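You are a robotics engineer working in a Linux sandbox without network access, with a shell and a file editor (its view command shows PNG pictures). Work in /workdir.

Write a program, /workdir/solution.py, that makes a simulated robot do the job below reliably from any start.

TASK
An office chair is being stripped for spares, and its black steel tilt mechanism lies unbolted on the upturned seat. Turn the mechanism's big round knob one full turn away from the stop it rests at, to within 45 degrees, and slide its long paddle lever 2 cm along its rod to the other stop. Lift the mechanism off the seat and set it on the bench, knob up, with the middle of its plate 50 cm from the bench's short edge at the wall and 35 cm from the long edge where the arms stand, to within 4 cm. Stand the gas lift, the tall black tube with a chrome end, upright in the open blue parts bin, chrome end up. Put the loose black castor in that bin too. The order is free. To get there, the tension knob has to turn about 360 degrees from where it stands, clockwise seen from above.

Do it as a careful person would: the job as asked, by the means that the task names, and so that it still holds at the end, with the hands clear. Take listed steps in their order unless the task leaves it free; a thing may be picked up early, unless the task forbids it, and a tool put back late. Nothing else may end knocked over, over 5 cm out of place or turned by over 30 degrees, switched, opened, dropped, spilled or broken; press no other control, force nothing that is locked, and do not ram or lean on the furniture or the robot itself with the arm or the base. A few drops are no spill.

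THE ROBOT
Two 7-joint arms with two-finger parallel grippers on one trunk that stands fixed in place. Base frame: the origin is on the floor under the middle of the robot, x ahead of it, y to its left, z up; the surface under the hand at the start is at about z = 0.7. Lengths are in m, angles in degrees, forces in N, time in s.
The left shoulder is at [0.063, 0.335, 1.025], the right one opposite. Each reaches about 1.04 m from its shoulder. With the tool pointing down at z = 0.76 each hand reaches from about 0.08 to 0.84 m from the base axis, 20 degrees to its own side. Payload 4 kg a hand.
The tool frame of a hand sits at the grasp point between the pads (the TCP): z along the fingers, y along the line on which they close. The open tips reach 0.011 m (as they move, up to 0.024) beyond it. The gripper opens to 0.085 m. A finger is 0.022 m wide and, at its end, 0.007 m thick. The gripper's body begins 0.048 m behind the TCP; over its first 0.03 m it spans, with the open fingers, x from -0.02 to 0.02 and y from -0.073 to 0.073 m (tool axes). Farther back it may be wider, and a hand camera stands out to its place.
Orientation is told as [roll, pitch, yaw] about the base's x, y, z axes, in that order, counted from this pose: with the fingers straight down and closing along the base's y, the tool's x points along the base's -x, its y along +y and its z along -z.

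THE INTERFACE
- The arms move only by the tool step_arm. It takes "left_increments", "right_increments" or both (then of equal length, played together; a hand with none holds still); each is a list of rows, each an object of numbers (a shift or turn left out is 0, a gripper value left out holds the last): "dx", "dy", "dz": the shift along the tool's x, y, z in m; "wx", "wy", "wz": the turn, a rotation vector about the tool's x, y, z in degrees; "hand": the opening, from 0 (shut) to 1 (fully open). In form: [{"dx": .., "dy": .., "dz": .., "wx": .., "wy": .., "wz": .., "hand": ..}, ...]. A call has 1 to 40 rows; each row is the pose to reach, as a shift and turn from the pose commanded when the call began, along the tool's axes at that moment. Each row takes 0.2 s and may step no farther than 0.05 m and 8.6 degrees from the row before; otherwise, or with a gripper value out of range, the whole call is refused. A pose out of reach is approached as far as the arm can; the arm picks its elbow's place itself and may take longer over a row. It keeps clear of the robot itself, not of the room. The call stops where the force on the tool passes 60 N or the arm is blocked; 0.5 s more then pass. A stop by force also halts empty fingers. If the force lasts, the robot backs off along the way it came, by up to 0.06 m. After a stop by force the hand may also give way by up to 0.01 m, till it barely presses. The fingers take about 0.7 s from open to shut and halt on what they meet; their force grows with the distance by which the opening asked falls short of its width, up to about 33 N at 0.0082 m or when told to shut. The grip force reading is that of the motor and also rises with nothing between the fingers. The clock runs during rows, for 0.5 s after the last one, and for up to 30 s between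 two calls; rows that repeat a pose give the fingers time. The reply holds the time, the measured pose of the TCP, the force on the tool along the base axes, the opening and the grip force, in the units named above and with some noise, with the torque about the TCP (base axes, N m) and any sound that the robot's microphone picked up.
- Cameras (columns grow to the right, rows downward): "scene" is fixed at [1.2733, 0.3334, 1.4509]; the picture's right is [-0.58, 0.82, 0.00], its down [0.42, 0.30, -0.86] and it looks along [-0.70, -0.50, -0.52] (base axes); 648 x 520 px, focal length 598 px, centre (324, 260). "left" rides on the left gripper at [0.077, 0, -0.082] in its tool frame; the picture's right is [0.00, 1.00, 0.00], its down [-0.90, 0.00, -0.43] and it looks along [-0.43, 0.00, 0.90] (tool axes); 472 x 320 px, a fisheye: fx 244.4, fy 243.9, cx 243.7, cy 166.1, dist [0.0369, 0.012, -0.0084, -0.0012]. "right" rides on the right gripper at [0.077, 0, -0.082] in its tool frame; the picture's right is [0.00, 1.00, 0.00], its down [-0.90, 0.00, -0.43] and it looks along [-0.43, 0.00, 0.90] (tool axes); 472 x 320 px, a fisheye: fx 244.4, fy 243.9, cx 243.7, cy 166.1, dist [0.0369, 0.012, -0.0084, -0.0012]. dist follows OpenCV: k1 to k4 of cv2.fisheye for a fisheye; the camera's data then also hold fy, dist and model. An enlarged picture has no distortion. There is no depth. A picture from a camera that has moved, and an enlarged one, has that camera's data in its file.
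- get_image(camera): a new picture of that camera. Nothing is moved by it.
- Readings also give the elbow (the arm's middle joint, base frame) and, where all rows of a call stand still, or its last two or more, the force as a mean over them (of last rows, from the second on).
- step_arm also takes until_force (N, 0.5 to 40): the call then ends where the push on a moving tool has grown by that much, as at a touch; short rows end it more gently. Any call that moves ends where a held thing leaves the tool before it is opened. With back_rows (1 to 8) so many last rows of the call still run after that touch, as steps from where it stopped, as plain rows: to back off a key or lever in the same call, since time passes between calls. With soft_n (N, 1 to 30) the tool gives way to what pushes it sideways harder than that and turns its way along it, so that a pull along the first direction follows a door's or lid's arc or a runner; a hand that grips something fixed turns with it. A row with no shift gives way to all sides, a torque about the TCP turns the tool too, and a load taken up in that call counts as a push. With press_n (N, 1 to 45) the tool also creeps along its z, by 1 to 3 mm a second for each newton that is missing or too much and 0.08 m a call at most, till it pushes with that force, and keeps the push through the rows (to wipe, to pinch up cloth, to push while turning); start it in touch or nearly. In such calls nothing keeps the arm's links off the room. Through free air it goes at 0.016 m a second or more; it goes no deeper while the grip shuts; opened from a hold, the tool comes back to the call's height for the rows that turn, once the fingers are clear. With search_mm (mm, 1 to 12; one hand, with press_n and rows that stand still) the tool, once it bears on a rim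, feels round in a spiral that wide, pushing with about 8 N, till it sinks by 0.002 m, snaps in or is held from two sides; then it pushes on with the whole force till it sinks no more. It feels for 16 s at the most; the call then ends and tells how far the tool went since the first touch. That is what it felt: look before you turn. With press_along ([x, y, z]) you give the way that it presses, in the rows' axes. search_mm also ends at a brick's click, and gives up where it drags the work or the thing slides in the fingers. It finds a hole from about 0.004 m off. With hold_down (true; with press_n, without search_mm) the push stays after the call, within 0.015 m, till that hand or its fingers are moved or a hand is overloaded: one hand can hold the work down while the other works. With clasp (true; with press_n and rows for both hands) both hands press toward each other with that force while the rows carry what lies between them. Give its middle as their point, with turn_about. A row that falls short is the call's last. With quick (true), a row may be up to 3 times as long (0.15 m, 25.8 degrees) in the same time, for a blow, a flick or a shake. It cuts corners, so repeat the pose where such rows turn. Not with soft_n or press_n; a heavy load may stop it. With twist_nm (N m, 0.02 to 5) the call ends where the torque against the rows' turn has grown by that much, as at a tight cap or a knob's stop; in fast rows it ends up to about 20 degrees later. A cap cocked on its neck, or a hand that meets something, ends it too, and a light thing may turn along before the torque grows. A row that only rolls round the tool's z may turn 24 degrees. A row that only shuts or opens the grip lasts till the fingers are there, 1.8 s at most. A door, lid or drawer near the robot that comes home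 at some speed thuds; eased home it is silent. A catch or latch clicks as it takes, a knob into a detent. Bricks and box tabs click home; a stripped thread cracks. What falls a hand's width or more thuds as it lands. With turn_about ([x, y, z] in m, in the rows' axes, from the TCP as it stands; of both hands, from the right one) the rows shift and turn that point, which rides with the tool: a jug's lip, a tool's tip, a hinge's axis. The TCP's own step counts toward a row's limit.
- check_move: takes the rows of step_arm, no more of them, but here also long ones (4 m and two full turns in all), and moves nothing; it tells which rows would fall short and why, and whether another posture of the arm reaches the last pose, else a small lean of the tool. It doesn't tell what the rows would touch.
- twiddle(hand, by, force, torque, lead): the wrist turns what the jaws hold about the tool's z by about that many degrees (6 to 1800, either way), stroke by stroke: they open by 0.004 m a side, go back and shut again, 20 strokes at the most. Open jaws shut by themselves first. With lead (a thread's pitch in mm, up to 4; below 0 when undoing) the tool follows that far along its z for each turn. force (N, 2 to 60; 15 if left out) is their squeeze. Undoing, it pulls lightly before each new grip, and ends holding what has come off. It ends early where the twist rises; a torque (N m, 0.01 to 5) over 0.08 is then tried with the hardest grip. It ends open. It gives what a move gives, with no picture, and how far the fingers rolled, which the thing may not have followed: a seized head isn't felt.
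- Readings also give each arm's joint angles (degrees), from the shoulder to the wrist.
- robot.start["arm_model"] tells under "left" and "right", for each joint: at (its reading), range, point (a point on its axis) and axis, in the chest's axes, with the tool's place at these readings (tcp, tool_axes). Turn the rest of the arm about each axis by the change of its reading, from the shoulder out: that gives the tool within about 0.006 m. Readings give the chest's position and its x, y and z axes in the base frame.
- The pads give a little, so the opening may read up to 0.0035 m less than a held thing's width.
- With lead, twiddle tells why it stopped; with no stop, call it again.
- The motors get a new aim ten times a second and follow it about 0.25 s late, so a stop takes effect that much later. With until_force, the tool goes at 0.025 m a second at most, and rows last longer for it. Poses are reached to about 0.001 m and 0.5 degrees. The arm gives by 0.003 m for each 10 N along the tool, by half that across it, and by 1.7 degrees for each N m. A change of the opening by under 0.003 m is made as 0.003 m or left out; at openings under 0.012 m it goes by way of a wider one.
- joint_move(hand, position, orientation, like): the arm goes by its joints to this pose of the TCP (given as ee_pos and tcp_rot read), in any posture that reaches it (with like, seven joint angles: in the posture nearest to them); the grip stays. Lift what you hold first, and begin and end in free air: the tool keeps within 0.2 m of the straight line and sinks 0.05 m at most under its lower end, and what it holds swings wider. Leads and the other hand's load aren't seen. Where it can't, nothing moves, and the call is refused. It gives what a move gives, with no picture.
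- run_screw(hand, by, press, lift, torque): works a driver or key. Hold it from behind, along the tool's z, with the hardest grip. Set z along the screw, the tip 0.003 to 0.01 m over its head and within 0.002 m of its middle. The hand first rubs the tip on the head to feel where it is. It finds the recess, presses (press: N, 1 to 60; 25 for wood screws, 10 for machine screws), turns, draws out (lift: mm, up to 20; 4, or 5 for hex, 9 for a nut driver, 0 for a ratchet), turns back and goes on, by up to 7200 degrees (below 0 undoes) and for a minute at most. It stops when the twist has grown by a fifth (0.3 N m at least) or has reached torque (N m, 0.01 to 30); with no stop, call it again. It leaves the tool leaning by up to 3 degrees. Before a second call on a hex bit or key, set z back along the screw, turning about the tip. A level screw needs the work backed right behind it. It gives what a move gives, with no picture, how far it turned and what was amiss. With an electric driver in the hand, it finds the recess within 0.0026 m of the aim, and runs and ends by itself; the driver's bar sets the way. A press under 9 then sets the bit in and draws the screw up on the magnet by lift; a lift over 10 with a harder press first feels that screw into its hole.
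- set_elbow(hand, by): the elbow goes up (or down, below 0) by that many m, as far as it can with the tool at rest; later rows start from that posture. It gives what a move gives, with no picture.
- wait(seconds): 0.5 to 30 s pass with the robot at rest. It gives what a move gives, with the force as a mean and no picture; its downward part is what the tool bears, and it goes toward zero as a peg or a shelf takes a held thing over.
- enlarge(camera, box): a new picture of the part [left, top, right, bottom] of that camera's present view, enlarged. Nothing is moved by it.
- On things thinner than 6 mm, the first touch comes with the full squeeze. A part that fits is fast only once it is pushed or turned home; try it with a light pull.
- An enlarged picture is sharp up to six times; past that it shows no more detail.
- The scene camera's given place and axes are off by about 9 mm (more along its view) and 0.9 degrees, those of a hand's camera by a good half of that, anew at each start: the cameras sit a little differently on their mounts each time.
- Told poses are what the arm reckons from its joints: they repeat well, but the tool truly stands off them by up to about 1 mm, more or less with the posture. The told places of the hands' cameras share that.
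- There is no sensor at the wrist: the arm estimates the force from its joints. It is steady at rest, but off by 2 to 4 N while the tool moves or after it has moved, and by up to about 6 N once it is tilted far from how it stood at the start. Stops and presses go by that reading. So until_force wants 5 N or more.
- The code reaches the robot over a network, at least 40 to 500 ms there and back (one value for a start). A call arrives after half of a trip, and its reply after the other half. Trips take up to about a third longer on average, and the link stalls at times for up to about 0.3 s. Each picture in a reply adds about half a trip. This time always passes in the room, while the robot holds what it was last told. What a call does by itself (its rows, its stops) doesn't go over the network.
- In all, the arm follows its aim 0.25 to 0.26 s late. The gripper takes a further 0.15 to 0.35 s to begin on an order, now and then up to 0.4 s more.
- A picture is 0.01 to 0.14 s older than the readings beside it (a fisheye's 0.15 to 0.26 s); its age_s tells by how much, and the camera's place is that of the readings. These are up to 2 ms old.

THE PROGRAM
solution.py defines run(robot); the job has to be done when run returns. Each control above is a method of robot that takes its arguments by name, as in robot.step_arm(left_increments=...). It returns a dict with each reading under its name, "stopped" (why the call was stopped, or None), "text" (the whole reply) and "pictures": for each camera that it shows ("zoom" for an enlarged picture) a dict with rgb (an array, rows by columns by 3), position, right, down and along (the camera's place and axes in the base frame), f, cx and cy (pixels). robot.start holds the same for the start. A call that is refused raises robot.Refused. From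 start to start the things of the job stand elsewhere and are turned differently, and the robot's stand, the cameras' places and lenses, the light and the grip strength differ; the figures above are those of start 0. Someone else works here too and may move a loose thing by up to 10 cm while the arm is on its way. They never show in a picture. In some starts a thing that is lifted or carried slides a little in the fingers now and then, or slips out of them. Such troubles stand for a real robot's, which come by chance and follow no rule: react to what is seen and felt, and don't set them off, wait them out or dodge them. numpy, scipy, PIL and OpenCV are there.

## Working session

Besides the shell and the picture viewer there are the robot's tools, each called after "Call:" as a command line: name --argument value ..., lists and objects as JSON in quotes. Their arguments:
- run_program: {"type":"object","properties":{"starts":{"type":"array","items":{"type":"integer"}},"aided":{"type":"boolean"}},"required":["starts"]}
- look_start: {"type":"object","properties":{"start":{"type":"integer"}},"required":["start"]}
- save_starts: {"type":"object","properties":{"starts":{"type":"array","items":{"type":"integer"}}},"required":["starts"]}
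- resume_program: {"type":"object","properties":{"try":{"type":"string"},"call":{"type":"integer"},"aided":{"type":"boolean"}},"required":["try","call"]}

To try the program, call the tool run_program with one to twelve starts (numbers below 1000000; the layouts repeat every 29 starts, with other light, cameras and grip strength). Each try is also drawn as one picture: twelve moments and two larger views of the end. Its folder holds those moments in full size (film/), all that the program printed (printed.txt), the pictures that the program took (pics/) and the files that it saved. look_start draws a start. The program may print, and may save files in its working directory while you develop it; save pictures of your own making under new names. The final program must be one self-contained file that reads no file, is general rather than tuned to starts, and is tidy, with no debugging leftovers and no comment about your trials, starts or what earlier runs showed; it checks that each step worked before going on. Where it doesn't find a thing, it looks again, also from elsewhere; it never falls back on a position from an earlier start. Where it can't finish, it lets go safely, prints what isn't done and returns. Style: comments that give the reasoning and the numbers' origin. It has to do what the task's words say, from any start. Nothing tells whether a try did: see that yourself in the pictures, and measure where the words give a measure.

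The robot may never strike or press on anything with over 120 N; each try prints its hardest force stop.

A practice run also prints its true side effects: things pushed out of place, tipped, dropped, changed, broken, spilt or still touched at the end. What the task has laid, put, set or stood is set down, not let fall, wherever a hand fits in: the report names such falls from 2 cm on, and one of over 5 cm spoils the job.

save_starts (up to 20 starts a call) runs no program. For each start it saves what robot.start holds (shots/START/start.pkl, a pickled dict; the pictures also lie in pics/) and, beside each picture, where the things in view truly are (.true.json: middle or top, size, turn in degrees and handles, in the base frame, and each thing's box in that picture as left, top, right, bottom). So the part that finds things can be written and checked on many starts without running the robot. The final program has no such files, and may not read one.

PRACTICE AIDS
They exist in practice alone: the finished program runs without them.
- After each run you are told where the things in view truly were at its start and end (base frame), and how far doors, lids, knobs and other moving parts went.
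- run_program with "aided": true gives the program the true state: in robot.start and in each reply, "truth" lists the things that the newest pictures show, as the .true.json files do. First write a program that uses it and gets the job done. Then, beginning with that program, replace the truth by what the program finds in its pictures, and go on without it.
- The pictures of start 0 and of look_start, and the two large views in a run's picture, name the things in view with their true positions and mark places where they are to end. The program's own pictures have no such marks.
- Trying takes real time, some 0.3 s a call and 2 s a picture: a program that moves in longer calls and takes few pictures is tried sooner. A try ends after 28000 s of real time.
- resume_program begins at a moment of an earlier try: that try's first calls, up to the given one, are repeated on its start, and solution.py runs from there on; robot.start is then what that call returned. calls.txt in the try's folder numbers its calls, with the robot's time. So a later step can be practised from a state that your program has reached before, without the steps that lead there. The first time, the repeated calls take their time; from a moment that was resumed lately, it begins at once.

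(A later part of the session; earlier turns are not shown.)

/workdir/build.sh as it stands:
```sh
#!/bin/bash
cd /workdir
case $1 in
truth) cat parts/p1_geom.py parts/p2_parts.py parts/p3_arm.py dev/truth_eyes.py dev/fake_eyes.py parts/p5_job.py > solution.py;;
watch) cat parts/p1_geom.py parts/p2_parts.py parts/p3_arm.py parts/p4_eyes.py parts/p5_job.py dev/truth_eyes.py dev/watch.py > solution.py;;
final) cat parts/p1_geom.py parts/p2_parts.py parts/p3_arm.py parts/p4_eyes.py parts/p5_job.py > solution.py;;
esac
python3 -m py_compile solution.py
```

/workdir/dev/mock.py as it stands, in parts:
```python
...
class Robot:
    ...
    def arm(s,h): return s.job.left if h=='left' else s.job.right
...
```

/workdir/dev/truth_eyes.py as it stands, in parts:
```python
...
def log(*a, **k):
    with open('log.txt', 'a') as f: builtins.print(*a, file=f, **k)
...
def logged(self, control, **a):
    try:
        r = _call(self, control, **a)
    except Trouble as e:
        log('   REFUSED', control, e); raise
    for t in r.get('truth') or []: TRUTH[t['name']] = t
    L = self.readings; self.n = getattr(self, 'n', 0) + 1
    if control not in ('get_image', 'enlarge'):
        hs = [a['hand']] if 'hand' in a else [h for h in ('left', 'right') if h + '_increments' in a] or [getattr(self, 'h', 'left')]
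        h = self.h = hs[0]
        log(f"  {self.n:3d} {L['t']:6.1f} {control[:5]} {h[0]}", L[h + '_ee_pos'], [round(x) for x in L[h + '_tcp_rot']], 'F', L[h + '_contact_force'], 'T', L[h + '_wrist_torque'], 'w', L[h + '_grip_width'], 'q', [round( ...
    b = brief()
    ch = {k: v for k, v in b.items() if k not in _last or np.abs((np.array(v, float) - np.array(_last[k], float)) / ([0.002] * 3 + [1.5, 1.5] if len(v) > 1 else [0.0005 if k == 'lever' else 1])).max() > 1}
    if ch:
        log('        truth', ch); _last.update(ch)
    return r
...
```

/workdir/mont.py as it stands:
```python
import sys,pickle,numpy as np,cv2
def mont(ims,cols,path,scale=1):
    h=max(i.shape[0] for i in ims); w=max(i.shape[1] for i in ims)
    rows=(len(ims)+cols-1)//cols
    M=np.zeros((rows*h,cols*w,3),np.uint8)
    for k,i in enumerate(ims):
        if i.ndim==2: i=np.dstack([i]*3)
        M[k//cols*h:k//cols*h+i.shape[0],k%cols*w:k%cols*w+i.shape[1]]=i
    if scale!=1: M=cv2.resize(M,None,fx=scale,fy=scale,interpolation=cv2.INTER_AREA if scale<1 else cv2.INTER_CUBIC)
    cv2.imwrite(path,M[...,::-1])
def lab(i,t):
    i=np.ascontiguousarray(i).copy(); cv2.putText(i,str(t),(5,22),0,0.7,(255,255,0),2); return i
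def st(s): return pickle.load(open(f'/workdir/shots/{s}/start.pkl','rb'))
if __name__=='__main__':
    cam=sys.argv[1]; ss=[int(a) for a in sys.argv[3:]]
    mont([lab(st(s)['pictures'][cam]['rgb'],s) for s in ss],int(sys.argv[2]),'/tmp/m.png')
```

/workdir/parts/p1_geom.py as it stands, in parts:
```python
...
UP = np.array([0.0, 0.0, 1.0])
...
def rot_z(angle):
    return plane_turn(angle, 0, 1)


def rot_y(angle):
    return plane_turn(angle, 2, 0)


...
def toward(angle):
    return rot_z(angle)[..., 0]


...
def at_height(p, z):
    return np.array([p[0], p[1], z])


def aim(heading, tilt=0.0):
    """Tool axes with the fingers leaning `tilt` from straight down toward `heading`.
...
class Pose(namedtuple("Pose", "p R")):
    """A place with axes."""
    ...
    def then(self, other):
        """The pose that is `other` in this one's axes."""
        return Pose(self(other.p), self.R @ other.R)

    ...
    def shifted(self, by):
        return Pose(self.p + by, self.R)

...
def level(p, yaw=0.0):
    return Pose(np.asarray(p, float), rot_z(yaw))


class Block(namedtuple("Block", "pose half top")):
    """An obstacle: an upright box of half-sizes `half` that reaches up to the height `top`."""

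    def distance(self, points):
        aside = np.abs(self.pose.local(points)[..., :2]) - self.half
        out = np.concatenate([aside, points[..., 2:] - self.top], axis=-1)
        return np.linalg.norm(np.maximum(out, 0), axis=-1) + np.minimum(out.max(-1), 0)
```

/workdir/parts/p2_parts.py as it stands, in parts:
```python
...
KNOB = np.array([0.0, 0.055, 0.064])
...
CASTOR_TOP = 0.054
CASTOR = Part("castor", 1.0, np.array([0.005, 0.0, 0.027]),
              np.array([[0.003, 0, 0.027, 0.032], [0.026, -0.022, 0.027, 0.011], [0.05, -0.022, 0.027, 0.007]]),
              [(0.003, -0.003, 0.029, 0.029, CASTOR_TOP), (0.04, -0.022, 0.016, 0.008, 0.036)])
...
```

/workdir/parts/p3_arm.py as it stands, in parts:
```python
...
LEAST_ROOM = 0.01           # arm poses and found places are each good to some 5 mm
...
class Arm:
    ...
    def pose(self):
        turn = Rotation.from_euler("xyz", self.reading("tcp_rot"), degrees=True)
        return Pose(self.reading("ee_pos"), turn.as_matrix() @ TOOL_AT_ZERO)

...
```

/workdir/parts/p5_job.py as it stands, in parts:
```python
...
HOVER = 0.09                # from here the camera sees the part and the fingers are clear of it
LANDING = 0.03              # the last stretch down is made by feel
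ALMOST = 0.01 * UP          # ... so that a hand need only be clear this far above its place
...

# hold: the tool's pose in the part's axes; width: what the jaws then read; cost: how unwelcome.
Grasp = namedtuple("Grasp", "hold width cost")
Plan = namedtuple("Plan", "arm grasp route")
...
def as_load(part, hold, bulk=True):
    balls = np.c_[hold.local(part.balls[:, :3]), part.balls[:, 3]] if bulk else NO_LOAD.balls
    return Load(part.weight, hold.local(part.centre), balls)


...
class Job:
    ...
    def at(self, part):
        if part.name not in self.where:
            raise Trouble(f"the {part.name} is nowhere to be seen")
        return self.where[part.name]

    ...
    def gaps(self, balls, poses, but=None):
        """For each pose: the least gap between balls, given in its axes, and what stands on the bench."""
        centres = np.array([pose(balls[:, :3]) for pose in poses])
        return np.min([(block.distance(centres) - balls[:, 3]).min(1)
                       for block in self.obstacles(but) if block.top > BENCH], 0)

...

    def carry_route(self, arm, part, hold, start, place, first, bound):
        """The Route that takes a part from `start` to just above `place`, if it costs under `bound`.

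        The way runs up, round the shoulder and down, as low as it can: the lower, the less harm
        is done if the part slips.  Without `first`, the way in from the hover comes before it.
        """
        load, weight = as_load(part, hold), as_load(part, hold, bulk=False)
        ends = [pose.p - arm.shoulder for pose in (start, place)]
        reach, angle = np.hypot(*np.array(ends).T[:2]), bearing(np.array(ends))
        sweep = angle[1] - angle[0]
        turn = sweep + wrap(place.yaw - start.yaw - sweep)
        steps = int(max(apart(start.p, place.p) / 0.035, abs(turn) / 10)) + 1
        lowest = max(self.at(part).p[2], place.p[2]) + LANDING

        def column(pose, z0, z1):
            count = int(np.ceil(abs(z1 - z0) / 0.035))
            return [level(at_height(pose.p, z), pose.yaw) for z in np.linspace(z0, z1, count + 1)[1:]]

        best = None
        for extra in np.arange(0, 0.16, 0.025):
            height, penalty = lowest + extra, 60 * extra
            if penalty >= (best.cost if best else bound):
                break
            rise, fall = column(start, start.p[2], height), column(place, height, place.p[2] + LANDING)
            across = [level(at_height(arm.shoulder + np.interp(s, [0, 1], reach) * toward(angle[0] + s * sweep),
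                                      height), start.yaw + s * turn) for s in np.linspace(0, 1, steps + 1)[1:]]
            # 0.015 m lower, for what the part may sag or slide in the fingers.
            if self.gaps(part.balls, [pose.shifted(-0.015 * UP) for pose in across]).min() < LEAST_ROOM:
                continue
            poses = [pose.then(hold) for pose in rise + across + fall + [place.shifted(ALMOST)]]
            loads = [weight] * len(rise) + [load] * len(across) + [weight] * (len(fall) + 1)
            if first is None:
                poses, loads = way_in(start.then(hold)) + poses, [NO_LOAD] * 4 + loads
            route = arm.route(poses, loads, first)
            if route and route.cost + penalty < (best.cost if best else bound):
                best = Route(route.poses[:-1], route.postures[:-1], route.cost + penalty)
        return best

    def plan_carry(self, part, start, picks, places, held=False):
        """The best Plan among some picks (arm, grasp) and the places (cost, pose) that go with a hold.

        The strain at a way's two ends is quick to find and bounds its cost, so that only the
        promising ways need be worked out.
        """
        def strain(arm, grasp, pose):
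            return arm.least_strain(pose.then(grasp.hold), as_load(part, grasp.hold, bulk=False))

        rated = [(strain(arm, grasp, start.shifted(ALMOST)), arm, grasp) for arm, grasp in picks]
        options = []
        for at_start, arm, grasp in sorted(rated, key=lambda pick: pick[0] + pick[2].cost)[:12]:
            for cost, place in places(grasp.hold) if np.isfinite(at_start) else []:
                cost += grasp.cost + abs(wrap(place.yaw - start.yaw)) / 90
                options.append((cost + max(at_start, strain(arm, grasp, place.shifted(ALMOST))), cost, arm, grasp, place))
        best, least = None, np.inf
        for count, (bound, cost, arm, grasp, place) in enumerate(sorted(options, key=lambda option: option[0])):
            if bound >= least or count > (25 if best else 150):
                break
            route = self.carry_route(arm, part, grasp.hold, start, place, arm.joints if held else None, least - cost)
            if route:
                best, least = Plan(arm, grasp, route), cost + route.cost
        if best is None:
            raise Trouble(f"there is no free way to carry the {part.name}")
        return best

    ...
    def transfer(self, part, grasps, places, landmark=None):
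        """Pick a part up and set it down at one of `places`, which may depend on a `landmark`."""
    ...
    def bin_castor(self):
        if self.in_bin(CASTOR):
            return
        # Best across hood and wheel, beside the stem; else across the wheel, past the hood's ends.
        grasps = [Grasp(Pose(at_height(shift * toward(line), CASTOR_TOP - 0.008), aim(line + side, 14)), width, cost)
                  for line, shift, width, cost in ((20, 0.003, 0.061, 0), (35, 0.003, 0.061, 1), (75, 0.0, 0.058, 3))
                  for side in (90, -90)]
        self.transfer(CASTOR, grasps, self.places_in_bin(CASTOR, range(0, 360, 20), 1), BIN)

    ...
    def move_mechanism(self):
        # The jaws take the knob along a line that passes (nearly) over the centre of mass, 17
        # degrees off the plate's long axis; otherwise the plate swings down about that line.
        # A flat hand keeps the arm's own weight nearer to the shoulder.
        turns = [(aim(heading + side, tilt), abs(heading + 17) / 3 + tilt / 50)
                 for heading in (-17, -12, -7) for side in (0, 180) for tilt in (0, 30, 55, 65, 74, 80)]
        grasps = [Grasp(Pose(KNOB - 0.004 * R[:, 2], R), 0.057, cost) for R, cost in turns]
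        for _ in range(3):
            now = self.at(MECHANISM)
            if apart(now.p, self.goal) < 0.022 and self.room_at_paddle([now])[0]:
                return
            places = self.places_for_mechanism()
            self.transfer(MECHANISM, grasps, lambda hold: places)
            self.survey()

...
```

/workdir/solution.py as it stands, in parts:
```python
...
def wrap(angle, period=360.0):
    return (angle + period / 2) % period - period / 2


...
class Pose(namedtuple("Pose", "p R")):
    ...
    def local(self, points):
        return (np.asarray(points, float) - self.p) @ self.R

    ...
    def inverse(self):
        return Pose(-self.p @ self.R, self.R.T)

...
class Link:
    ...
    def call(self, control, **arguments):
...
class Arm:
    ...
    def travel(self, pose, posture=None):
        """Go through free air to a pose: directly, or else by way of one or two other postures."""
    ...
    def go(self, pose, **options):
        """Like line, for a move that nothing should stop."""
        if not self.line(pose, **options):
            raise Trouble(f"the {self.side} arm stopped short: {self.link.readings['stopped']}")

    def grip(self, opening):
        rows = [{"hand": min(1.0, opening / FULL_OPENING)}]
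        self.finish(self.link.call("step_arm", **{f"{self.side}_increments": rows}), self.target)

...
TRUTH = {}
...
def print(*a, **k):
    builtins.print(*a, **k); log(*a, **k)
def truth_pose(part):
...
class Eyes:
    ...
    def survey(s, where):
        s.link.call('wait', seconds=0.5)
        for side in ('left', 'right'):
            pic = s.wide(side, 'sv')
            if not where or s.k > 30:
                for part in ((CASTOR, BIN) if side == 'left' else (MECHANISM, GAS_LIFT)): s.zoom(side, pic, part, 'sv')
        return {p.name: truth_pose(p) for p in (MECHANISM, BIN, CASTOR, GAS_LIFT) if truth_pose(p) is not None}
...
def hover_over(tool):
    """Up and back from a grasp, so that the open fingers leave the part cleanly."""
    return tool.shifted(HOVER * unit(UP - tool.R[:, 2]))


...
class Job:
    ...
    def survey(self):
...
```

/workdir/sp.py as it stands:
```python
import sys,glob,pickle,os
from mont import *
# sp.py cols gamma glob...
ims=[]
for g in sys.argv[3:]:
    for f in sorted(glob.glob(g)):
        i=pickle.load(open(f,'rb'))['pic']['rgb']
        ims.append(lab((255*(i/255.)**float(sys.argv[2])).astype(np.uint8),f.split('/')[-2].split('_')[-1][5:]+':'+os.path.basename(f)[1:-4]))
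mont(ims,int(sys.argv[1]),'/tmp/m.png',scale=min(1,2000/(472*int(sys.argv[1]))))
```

View /tmp/m.png

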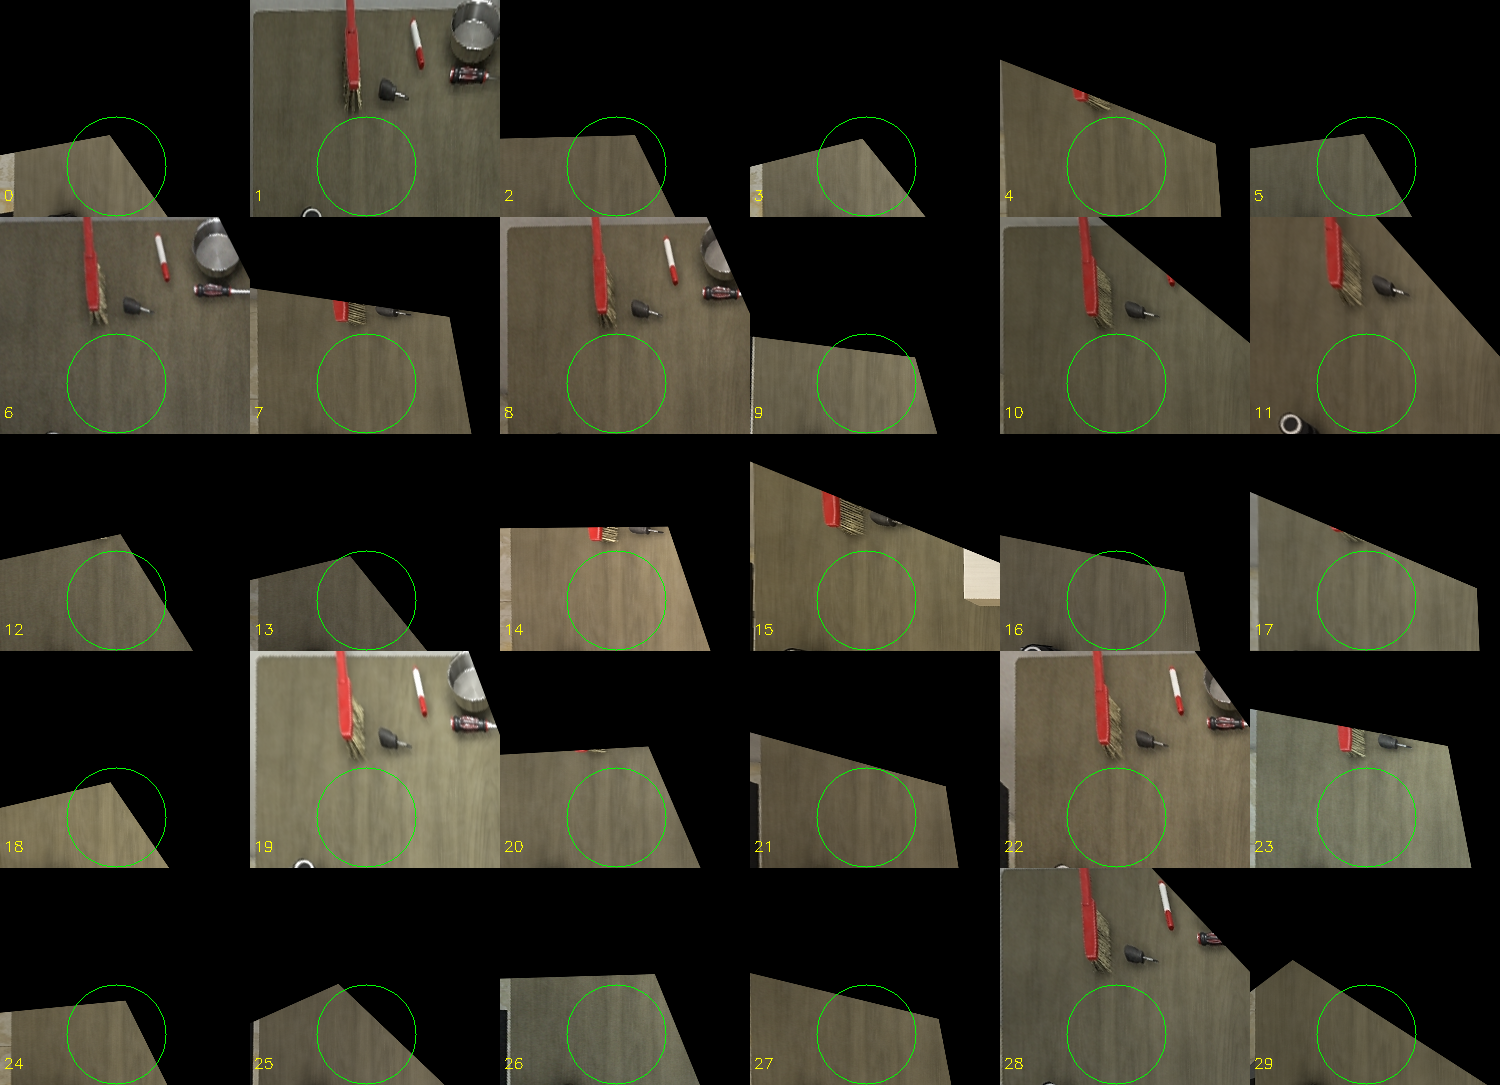

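```bash
cd /workdir
python3 - <<'E'
p='parts/p1_geom.py'; s=open(p).read()
s=s.replace('''class Block(''','''def tipped(pivot, direction, angle):
    """The pose that leans by `angle` about a point, the side toward `direction` going down."""
    R = rot_z(direction) @ rot_y(angle) @ rot_z(-direction)
    return Pose(pivot - R @ pivot, R)


class Block(''')
open(p,'w').write(s)
p='parts/p5_job.py'; s=open(p).read()
s=s.replace('LANDING = 0.03              # the last stretch down is made by feel','CLEARANCE = 0.03            # under a carried part\nLANDING = 0.02              # the last stretch down is made by feel')
s=s.replace('''# hold: the tool's pose in the part's axes; width: what the jaws then read; cost: how unwelcome.
Grasp = namedtuple("Grasp", "hold width cost")''','''# hold: the tool's pose in the part's axes; width: what the jaws then read; cost: how unwelcome;
# leans: the part's poses, in its level axes, from standing level to the way that it is carried.
Grasp = namedtuple("Grasp", "hold width cost leans", defaults=([level([0, 0, 0])],))''')
s=s.replace("def carry_route(self, arm, part, hold, start, place, first, bound):","def carry_route(self, arm, part, grasp, start, place, first, bound):")
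s=s.replace("        load, weight = as_load(part, hold), as_load(part, hold, bulk=False)\n","        hold, leans = grasp.hold, grasp.leans\n        load, weight = as_load(part, hold), as_load(part, hold, bulk=False)\n")
s=s.replace("place.p[2]) + LANDING\n\n        def column","place.p[2]) + CLEARANCE\n\n        def column")
old=s[s.index("            rise, fall = column(start"):s.index("            if first is None:\n                poses, loads = way_in")]
new='''            across = [level(at_height(arm.shoulder + np.interp(s, [0, 1], reach) * toward(angle[0] + s * sweep),
                                      height), start.yaw + s * turn).then(leans[-1])
                      for s in np.linspace(0, 1, steps + 1)[1:]]
            # 0.015 m lower, for what the part may sag or slide in the fingers.
            if self.gaps(part.balls, [pose.shifted(-0.015 * UP) for pose in across]).min() < LEAST_ROOM:
                continue
            rise = [start.then(lean) for lean in leans[1:]] + column(start, start.p[2], height)
            fall = (column(place, height, place.p[2] + LANDING)
                    + [place.shifted(LANDING * UP).then(lean) for lean in leans[-2::-1]])
            poses = [pose.then(hold) for pose in rise + across + fall + [place.shifted(ALMOST)]]
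            loads = [weight] * len(rise) + [load] * len(across) + [weight] * (len(fall) + 1)
'''
s=s.replace(old,new)
s=s.replace("return [level(at_height(pose.p, z), pose.yaw) for z in np.linspace(z0, z1, count + 1)[1:]]","return [level(at_height(pose.p, z), pose.yaw).then(leans[-1]) for z in np.linspace(z0, z1, count + 1)[1:]]")
s=s.replace("self.carry_route(arm, part, grasp.hold, start","self.carry_route(arm, part, grasp, start")
old=s[s.index("        # Best across hood and wheel"):s.index("        self.transfer(CASTOR")]
new='''        # Both pads must be on the wheel, past the hood's ends: the wheel spins freely, so
        # between the hood and the wheel the castor would roll out of the jaws.
        grasps = [Grasp(Pose(at_height(0.005 * toward(165), CASTOR_TOP - 0.008), aim(heading, tilt)), 0.058, cost)
                  for heading in (165, -15) for tilt, cost in ((0, 0), (14, 1), (-14, 1))]
'''
s=s.replace(old,new)
old=s[s.index("        turns = [(aim(heading + side"):s.index("        for _ in range(3):\n            now = self.at(MECH")]
new='''        turns = [(aim(heading + side, tilt), abs(heading + 14) / 2 + tilt / 50)
                 for heading in (-14, -9) for side in (0, 180) for tilt in (0, 30, 55, 65, 74, 80)]
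        leans = [tipped(np.array([-0.087, -0.12, 0]), -104, angle) for angle in (0, 7, 14, 20)]
        grasps = [Grasp(Pose(KNOB - 0.004 * R[:, 2], R), 0.057, cost, leans) for R, cost in turns]
'''
s=s.replace(old,new)
open(p,'w').write(s)
E
sed -i "s/, 'w', L\[h + '_grip_width'\]/, 'w', L[h + '_grip_width'], L[h + '_grasp_force']/" dev/truth_eyes.py
./build.sh truth; (timeout 500 python3 dev/mock.py 2 4 19 13 > /tmp/a.txt 2>&1 &  timeout 500 python3 dev/mock.py 18 15 24 0 > /tmp/b.txt 2>&1; wait); cat /tmp/a.txt /tmp/b.txt | grep -v "tilt 0 to.*cpu 0.1"; rm -f log.txt
```

```text
START 2
    castor left head -15 tilt 14 to [ 0.419 -0.145] 72 cost 11.7 | zmax 0.906 torque 24.8 room 0.024 t 10 cpu 4.0
    tilt mechanism right head -14 tilt 80 to [0.648 0.35 ] 60 cost 18.1   TROUBLE move_mechanism there is no free way to carry the tilt mechanism
 cpu 9.2
  TROUBLE slide_lever no hand can get at the tilt mechanism
 cpu 0.3
  TROUBLE turn_knob no hand can get at the tilt mechanism
 cpu 0.0
    gas lift right head -20 tilt 55 to [ 0.497 -0.159] -8 cost 9.3 | zmax 1.170 torque 19.2 room 0.067 t 12 cpu 5.7
   sim t 107
START 4
    castor right head -15 tilt 14 to [ 0.383 -0.275] 92 cost 11.5 | zmax 0.906 torque 24.8 room 0.024 t 9 cpu 4.5
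    tilt mechanism right head -14 tilt 80 to [0.648 0.3  ] 50 cost 9.4 | zmax 0.940 torque 34.9 room 0.014 t 19 cpu 15.7
    tilt mechanism left head 170 tilt 0 to [0.648 0.3  ] 50 cost 0.5  cpu 0.2
    gas lift right head -60 tilt 55 to [ 0.461 -0.262] -8 cost 9.3 | zmax 1.170 torque 19.2 room 0.086 t 10 cpu 5.0
   sim t 169
START 19
    castor right head -15 tilt 14 to [ 0.473 -0.24 ] -172 cost 11.5 | zmax 0.906 torque 24.8 room 0.024 t 10 cpu 4.1
    tilt mechanism right head -14 tilt 74 to [0.648 0.3  ] 50 cost 9.2 | zmax 0.940 torque 34.5 room 0.025 t 17 cpu 6.6
    tilt mechanism left head 170 tilt 0 to [0.648 0.3  ] 50 cost 0.5  cpu 0.2
    gas lift right head -40 tilt 55 to [ 0.453 -0.164] 8 cost 9.2 | zmax 1.170 torque 13.1 room 0.062 t 10 cpu 4.4
   sim t 169
START 13
  TROUBLE bin_castor there is no free way to carry the castor
 cpu 0.1
    tilt mechanism right head -14 tilt 65 to [0.678 0.24 ] 50 cost 8.4 | zmax 0.941 torque 34.0 room 0.024 t 19    tilt mechanism left head 36 tilt 30 to [0.598 0.4  ] 70 cost 2.4 | zmax 0.884 torque 32.4 room 0.072 t 17 cpu 19.5
    tilt mechanism left head 160 tilt 0 to [0.598 0.4  ] 70 cost 0.5  cpu 0.2
    gas lift right head 80 tilt 55 to [0.388 0.034] 9 cost 9.3 | zmax 1.170 torque 19.0 room 0.090 t 12 cpu 5.9
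   sim t 179
START 18
    castor left head -15 tilt 14 to [ 0.286 -0.009] 172 cost 11.6 | zmax 0.906 torque 15.9 room 0.024 t 10 cpu 4.1
    tilt mechanism left head -14 tilt 80 to [0.548 0.4  ] -10 cost 10.9 | zmax 0.940 torque 34.8 room 0.039 t 27 cpu 20.1
    tilt mechanism left head -168 tilt 25 to [0.548 0.4  ] -10 cost 5.1  cpu 0.0
    tilt mechanism left head -130 tilt 0 to [0.548 0.4  ] -10 cost 0.5  cpu 0.2
    gas lift left head -100 tilt 55 to [0.286 0.07 ] -8 cost 8.3 | zmax 1.145 torque 19.3 room 0.054 t 8 cpu 6.6
   sim t 164
START 15
    castor left head -15 tilt 14 to [ 0.37  -0.034] 119 cost 11.7 | zmax 0.906 torque 17.7 room 0.023 t 11 cpu 4.1
    tilt mechanism right head -14 tilt 55 to [0.508 0.27 ] 90 cost 5.6 | zmax 0.942 torque 34.0 room 0.036 t 20    tilt mechanism left head 76 tilt 0 to [0.548 0.35 ] 90 cost 2.4 | zmax 0.884 torque 28.9 room 0.072 t 17 cpu 22.7
    tilt mechanism left head 150 tilt 0 to [0.548 0.35 ] 90 cost 0.4  cpu 0.2
    gas lift right head 100 tilt 55 to [0.433 0.013] -1 cost 9.3 | zmax 1.170 torque 21.1 room 0.076 t 12 cpu 5.7
   sim t 213
START 24
  TROUBLE bin_castor there is no free way to carry the castor
 cpu 0.1
    tilt mechanism right head -14 tilt 65 to [0.598 0.35 ] 90 cost 23.0 | zmax 0.941 torque 34.2 room 0.024 t 22    tilt mechanism left head 46 tilt 30 to [0.598 0.35 ] 90 cost 3.3 | zmax 0.884 torque 32.8 room 0.072 t 17 cpu 41.2
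    tilt mechanism left head 180 tilt 0 to [0.598 0.35 ] 90 cost 0.5  cpu 0.2
    gas lift right head 80 tilt 55 to [0.384 0.009] 1 cost 9.2 | zmax 1.170 torque 16.6 room 0.068 t 11 cpu 4.8
   sim t 178
START 0
    castor left head -15 tilt 14 to [ 0.362 -0.168] 106 cost 11.6 | zmax 0.906 torque 23.2 room 0.024 t 7 cpu 4.0
    tilt mechanism right head -14 tilt 80 to [0.598 0.3  ] 70 cost 4.9 | zmax 0.940 torque 33.2 room 0.034 t 20 cpu 12.3
    gas lift right head 80 tilt 55 to [ 0.434 -0.136] 6 cost 9.3 | zmax 1.170 torque 18.6 room 0.098 t 10 cpu 3.9
   sim t 173
```

```bash
cd /workdir; grep -n -A8 "def bin_castor" runs/009_start0/solution.py; grep -n "cas'" -B1 runs/009_start0/printed.txt | head -24 | cut -c1-200;  grep -n "cas'" -B1 runs/009_start1/printed.txt | head -20 | cut -c1-200; for s in 4 13 18 19; do grep "cas'" -B1 runs/010_start$s/log.txt | sed -n '4,12p' | cut -c1-150; done; python3 sp.py 3 0.6 'runs/010_start15/p00[27]*' 'runs/010_start19/p00[279]*' 'runs/010_start13/p007*'
```

```text
792:    def bin_castor(self):
793-        if self.in_bin(CASTOR):
794-            return
795-        # The fingers take the upper wheel only, best across the side that its hood leaves free.
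796-        grasps = [Grasp(Pose(np.array([0, 0, CASTOR_TOP]), aim(heading, 14)), 0.054, abs(wrap(heading, 180)) / 10)
797-                  for heading in range(0, 360, 30)]
798-        self.transfer(CASTOR, grasps, self.places_in_bin(CASTOR, range(0, 360, 20), 1), BIN)
799-
800-    def bin_gas_lift(self):
2-    1    4.9 joint l [0.3598, 0.2805, 1.22] [0, 0, 0] F [-0.6, 0.2, -0.1] T [0.03, -0.34, -0.11] w 0.0852 q [-62, 16, -95, 73, 16, 108, 152] 
3:        truth {'mech': (0.874, -0.227, 0.792, -90.0, 1), 'knob': (0.0,), 'lever': (0.0,), 'bin': (0.376, -0.154, 0.762, -84.0, 0), 'gas': (0.389, -0.407, 0.872, 117.0, 0), 'cas': (0.406, 0.103, 0.72
--
11-   16   33.7 step_ l [0.4381, 0.0997, 0.7544] [0, 14, -180] F [0.8, 0.6, 1.0] T [-0.03, -0.15, -0.05] w 0.0636 q [46, 40, 13, 120, 2, 10, -39] 
12:        truth {'cas': (0.412, 0.096, 0.727, -81.0, 90), 'wheel': (-20.6,)}
--
24-   30   65.4 step_ r [0.4441, 0.0985, 0.7543] [0, 14, -171] F [0.6, -0.2, 0.0] T [0.01, 0.03, 0.13] w 0.0636 q [54, 50, 2, 91, 16, 30, -57] 
25:        truth {'cas': (0.418, 0.09, 0.727, -72.0, 90), 'wheel': (-41.6,)}
--
37-   44   92.2 step_ r [0.4496, 0.0961, 0.7548] [0, 14, -163] F [0.9, -1.0, 2.3] T [0.02, 0.13, 0.11] w 0.0636 q [59, 49, 11, 92, -1, 28, -34] 
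38:        truth {'cas': (0.426, 0.084, 0.727, -65.0, 90), 'wheel': (-61.3,)}
2-    1    3.7 joint l [0.36, 0.281, 1.2202] [0, 0, 0] F [1.9, -0.6, 0.5] T [0.11, 0.26, -0.12] w 0.0851 q [-61, 16, -95, 73, 16, 108, 151] 
3:        truth {'mech': (0.874, -0.177, 0.792, -90.0, 1), 'knob': (0.0,), 'lever': (0.0,), 'bin': (0.449, -0.128, 0.762, 20.0, 0), 'gas': (0.532, -0.324, 0.872, 149.0, 0), 'cas': (0.406, 0.153, 0.727
--
10-   16   26.1 step_ l [0.4384, 0.1497, 0.7545] [0, 14, 180] F [0.0, 0.8, 4.0] T [-0.1, 0.13, -0.03] w 0.0635 q [39, 38, 12, 125, -1, 6, -30] 
11:        truth {'cas': (0.412, 0.146, 0.727, -81.0, 90), 'wheel': (-20.8,)}
--
23-   30   57.3 step_ r [0.4438, 0.1484, 0.7541] [0, 14, -171] F [2.2, -0.5, 0.8] T [-0.01, 0.33, 0.21] w 0.0635 q [62, 53, 10, 82, 4, 36, -51] 
24:        truth {'cas': (0.419, 0.14, 0.727, -72.0, 90), 'wheel': (-42.5,)}
--
36-   44   84.2 step_ r [0.4504, 0.1472, 0.7551] [0, 14, -162] F [0.5, -0.9, 1.9] T [0.11, -0.06, 0.12] w 0.0635 q [61, 53, 10, 83, 0, 34, -37] 
37:        truth {'cas': (0.427, 0.135, 0.727, -62.0, 90), 'wheel': (-65.9,)}
   15   33.0 step_ r [0.4854, 0.0988, 0.746] [0, 14, -70] F [-0.2, 2.0, -1.2] T [-0.23, 0.09, 0.35] w 0.0 q [33, 56, -10, 77, -7, 43, 77] 
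        truth {'cas': (0.452, 0.136, 0.727, -57.0, 90), 'wheel': (-110.5,)}
--
   28   60.3 step_ r [0.4786, 0.149, 0.7459] [0, 14, -37] F [-0.8, 0.3, -0.2] T [-0.12, -0.08, 0.03] w 0.0 q [38, 64, -10, 58, -5, 61, 103] 
        truth {'cas': (0.427, 0.17, 0.727, -38.0, 90), 'wheel': (-212.7,)}
--
   41   87.7 step_ r [0.4477, 0.1904, 0.7459] [0, 14, -18] F [0.3, 0.4, -1.7] T [-0.11, 0.06, 0.2] w 0.0 q [41, 70, -18, 46, 4, 71, 112] 
        truth {'cas': (0.396, 0.181, 0.727, 3.0, 90), 'wheel': (-319.6,)}
   15   30.0 step_ l [0.4353, 0.1992, 0.7462] [0, 14, 110] F [-1.0, 0.1, 0.3] T [-0.07, 0.07, 0.21] w 0.0 q [-2, 41, -16, 124, -9, 9, 69] 
        truth {'cas': (0.402, 0.226, 0.727, -48.0, 90), 'wheel': (-103.6,)}
--
   28   58.0 step_ l [0.4265, 0.2425, 0.7459] [0, 14, -28] F [0.1, 0.0, 0.1] T [-0.16, 0.05, 0.23] w 0.0 q [-9, 53, -39, 105, 41, 53, 155] 
        truth {'cas': (0.375, 0.247, 0.727, -15.0, 90), 'wheel': (-201.1,)}
--
   41   82.7 step_ l [0.3864, 0.2742, 0.7461] [0, 14, 5] F [-1.6, 0.0, 0.0] T [-0.35, -0.24, 0.1] w 0.0 q [-4, 44, -16, 115, 13, 37, 156] 
        truth {'cas': (0.34, 0.25, 0.727, 14.0, 90), 'wheel': (-306.2,)}
   15   27.6 step_ l [0.385, 0.1991, 0.746] [0, 14, 110] F [-0.9, 1.4, 0.4] T [-0.21, 0.0, -0.09] w 0.0 q [2, 39, -13, 133, -71, 4, 130] 
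        truth {'cas': (0.351, 0.227, 0.727, -49.0, 90), 'wheel': (-107.1,)}
--
   28   53.8 step_ l [0.3752, 0.2432, 0.7459] [0, 14, -29] F [0.4, 0.7, 0.0] T [0.04, 0.05, 0.16] w 0.0 q [-4, 48, -32, 115, 37, 44, 155] 
        truth {'cas': (0.341, 0.241, 0.727, 27.0, 90), 'wheel': (-231.0,)}
--
   41   77.6 step_ l [0.3311, 0.2689, 0.7462] [0, 14, 47] F [-1.0, 1.3, -1.3] T [-0.13, 0.1, 0.04] w 0.0 q [-11, 40, -16, 130, 0, 20, 131] 
        truth {'cas': (0.32, 0.234, 0.727, 111.0, 90), 'wheel': (-362.2,)}
   15   31.9 step_ r [0.4855, 0.099, 0.7467] [0, 14, -70] F [-1.5, -0.7, 3.6] T [0.08, -0.18, -0.04] w 0.0621 q [33, 56, -10, 78, -7, 42, 77] 
        truth {'cas': (0.451, 0.103, 0.727, -69.0, 90), 'wheel': (-44.4,)}
   16   33.6 joint r [0.4854, 0.0992, 0.7782] [0, 14, -70] F [-1.6, -0.8, -1.2] T [0.22, -0.15, -0.21] w 0.0621 q [33, 53, -10, 77, -7, 46, 76] 
        truth {'cas': (0.451, 0.103, 0.759, -69.0, 90)}
   17   35.3 joint r [0.4851, 0.0988, 0.9065] [0, 14, -70] F [0.4, -0.4, -1.1] T [0.14, 0.2, -0.15] w 0.0621 q [33, 44, -11, 70, -6, 62, 72] 
        truth {'cas': (0.45, 0.103, 0.887, -69.0, 90)}
   18   38.5 joint r [0.4932, -0.179, 0.9058] [0, 14, -144] F [-1.7, -0.6, -1.0] T [0.1, -0.02, -0.01] w 0.0621 q [16, 22, 0, 110, -8, 35, 27] 
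        truth {'cas': (0.486, -0.145, 0.886, -143.0, 90)}
   19   40.4 joint r [0.4728, -0.2368, 0.9059] [0, 14, -162] F [-1.7, 0.5, -1.1] T [-0.03, -0.14, 0.06] w 0.0621 q [12, 17, 0, 118, -3, 31, 9] 
```

View /tmp/m.png

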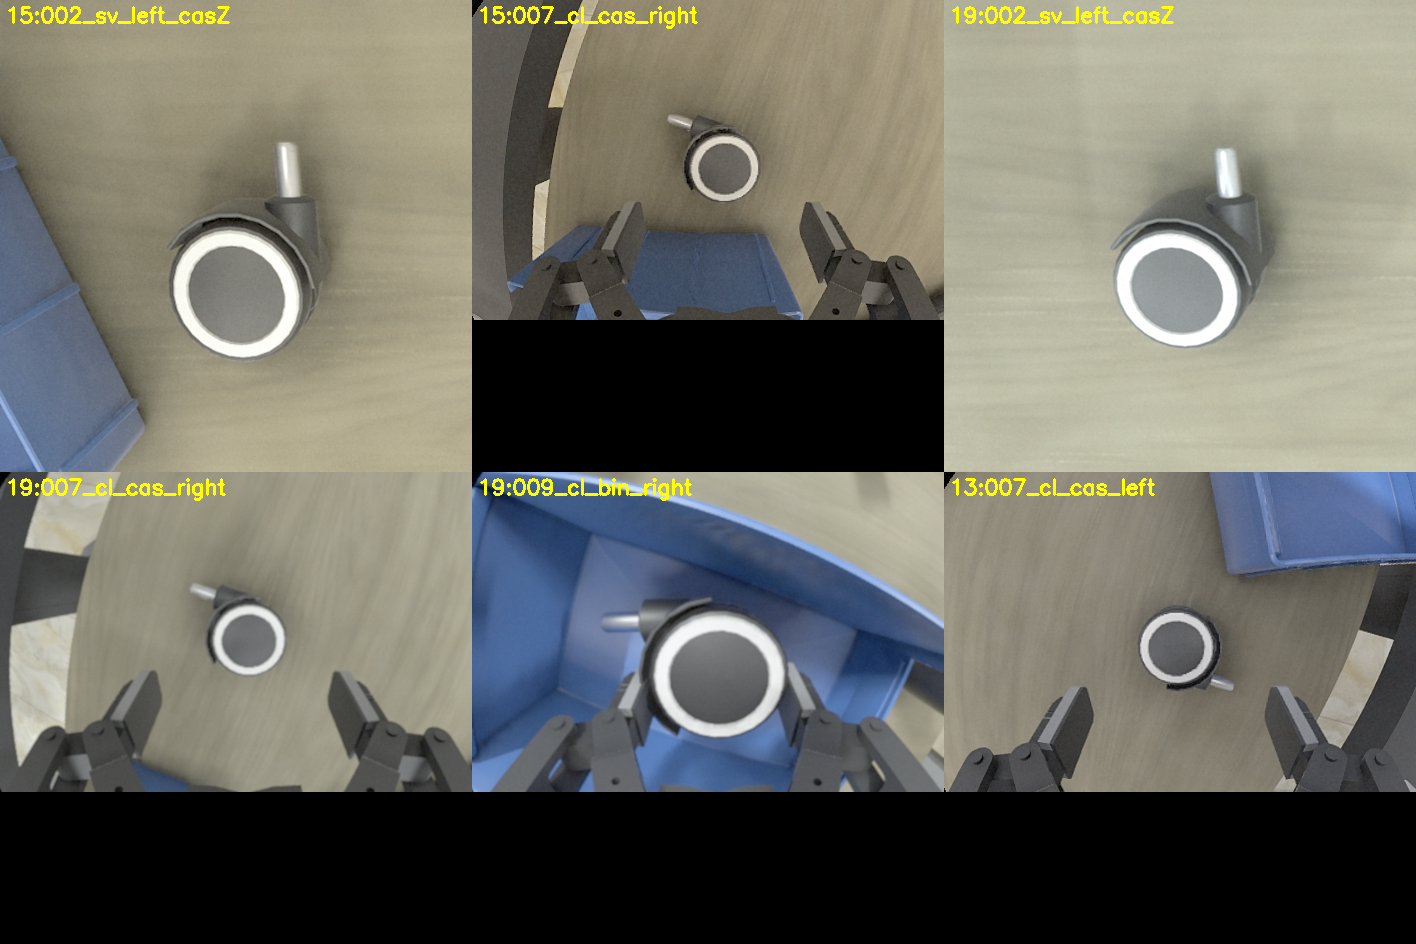

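```bash
cd /workdir; cat > dev/e6.py <<'E'

def run(robot):
    job = Job(robot); job.survey(); arm = job.left; job.in_hand = CASTOR
    def see():
        job.link.call('get_image', camera='left'); return truth_pose(CASTOR)
    trials = [(0, 0.003, 0), (0, 0.003, 0.005), (0, 0.003, -0.005), (-8, 0.003, 0), (8, 0.003, 0),
              (81, 0.0, 0), (81, 0, 0.005), (81, 0, -0.005), (90, 0, -0.012), (90, 0, -0.018), (75, 0, 0.005), (68, 0, 0.005), (82, 0, 0.008), (90, -0.022, -0.046)]
    home = see()
    for k, (line, along, side) in enumerate(trials):
        c = see()
        hold = Pose(at_height(along * toward(line) + side * toward(line + 90), CASTOR_TOP - (0.008 if side > -0.03 else 0.018)), aim(line + (90 if line > 45 else 90), 0))
        tool = c.then(hold)
        try:
            if k == 0: arm.travel(hover_over(tool))
            else: arm.go(hover_over(tool), turn=8)
            arm.go(tool, step=0.015); arm.grip(0); w = arm.opening; c2 = see()
            d = c.local(c2.p)
            msg = f'line {line} along {along} side {side}: w {w} axle moved along {d @ toward(line):.4f} side {d @ toward(line + 90):.4f} turned {wrap(c2.yaw - c.yaw):.0f}'
            if w > 0.005:
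                rel = c2.inverse().then(arm.target)
                arm.go(tool.shifted(0.02 * UP), step=0.01); c3 = see(); msg += f' lifted {c3.p[2] - c2.p[2]:.3f} tilt {TRUTH["spare castor"]["tilt"]} w {arm.opening}'
                back = home.then(rel); arm.go(back.shifted(0.02 * UP)); arm.go(back, step=0.01)
            print(msg)
            arm.grip(0.085); arm.go(hover_over(arm.target))
        except Trouble as e:
            print(line, along, side, e); arm.grip(0.085); arm.go(hover_over(arm.target))
E
./build.sh truth; cat dev/e6.py >> solution.py
```

```text
(no output)
```

Call:
run_program --starts '[2]' --aided true

```text
start 2: the program ran to its end; ended at 188 s after 164 calls; force stops 0; side effects: none; picture: runs/011_start2/film.png
truly, at the start (base frame, m): tension knob middle [0.924, -0.122, 0.823], turned to 0.0 degrees (shut 0.0, open 720.0); tilt lock lever middle [0.726, -0.212, 0.776], slid to 0.0 (shut 0.0, open 0.02); tilt mechanism middle [0.924, -0.177, 0.792], turned -90.0 degrees; assembly bench top [0.688, 0.2, 0.7], turned -90.0 degrees; spare gas lift middle [0.574, -0.327, 0.872], turned -57.0 degrees; blue parts bin middle [0.438, -0.141, 0.762], turned -118.0 degrees; spare castor middle [0.456, 0.153, 0.727], turned -90.0 degrees; valve button of the spare gas lift middle [0.574, -0.327, 1.049], slid to -0.0 (shut 0.0, open 0.003)
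truly, at the end (base frame, m): tension knob middle [0.924, -0.122, 0.823], turned to 0.0 degrees (shut 0.0, open 720.0); tilt lock lever middle [0.726, -0.212, 0.776], slid to 0.0 (shut 0.0, open 0.02); tilt mechanism middle [0.924, -0.177, 0.792], turned -90.0 degrees; assembly bench top [0.688, 0.2, 0.7], turned -90.0 degrees; spare gas lift middle [0.574, -0.327, 0.872], turned -57.0 degrees; blue parts bin middle [0.438, -0.141, 0.762], turned -118.0 degrees; spare castor middle [0.456, 0.153, 0.727], turned -90.0 degrees; spare castor wheel middle [0.487, 0.15, 0.727], turned to -248.5 degrees (shut 0.0, open 360.0); valve button of the spare gas lift middle [0.574, -0.327, 1.049], slid to -0.0 (shut 0.0, open 0.003)
truly, parts that move: tension knob turns from 0 (shut) to 720 (open) degrees: 0 at the start, 0 to 0 on the way, 0 at the end; tilt lock lever slides from 0 (shut) to 20 (open) mm: 0 at the start, 0 to 0 on the way, 0 at the end; valve button of the spare gas lift slides from 0 (shut) to 3 (open) mm: -0 at the start, -0 to -0 on the way, -0 at the end; spare castor wheel turns from 0 (shut) to 360 (open) degrees: 0 at the start, -277 to 0 on the way, -248.5 at the end
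line 0 along 0.003 side 0: w 0.062 axle moved along 0.0011 side -0.0014 turned -1 lifted 0.020 tilt 90 w 0.062
line 0 along 0.003 side 0.005: w 0.062 axle moved along 0.0010 side -0.0000 turned 0 lifted 0.020 tilt 90 w 0.062
line 0 along 0.003 side -0.005: w 0.044 axle moved along -0.0002 side 0.0273 turned -41 lifted 0.020 tilt 90 w 0.044
line -8 along 0.003 side 0: w 0.062 axle moved along 0.0012 side -0.0024 turned -8 lifted 0.020 tilt 90 w 0.062
line 8 along 0.003 side 0: w 0.062 axle moved along 0.0004 side -0.0036 turned 8 lifted 0.020 tilt 90 w 0.062
line 81 along 0.0 side 0: w 0.0632 axle moved along 0.0010 side 0.0023 turned 3 lifted 0.020 tilt 90 w 0.0632
line 81 along 0 side 0.005: w 0.06 axle moved along 0.0000 side 0.0000 turned 0 lifted 0.020 tilt 90 w 0.06
line 81 along 0 side -0.005: w 0.0636 axle moved along 0.0011 side -0.0008 turned 0 lifted 0.020 tilt 90 w 0.0636
line 90 along 0 side -0.012: w 0.0644 axle moved along 0.0023 side 0.0012 turned 3 lifted 0.019 tilt 90 w 0.0644
line 90 along 0 side -0.018: w 0.0612 axle moved along 0.0020 side 0.0010 turned 0 lifted 0.020 tilt 90 w 0.0612
line 75 along 0 side 0.005: w 0.06 axle moved along 0.0000 side 0.0000 turned 0 lifted 0.019 tilt 90 w 0.06
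line 68 along 0 side 0.005: w 0.06 axle moved along 0.0000 side 0.0000 turned 0 lifted 0.020 tilt 90 w 0.06
line 82 along 0 side 0.008: w 0.06 axle moved along -0.0006 side -0.0000 turned 1 lifted 0.020 tilt 90 w 0.06
line 90 along -0.022 side -0.046: w 0.0228 axle moved along 0.0000 side 0.0000 turned 0 lifted 0.020 tilt 90 w 0.0228
```

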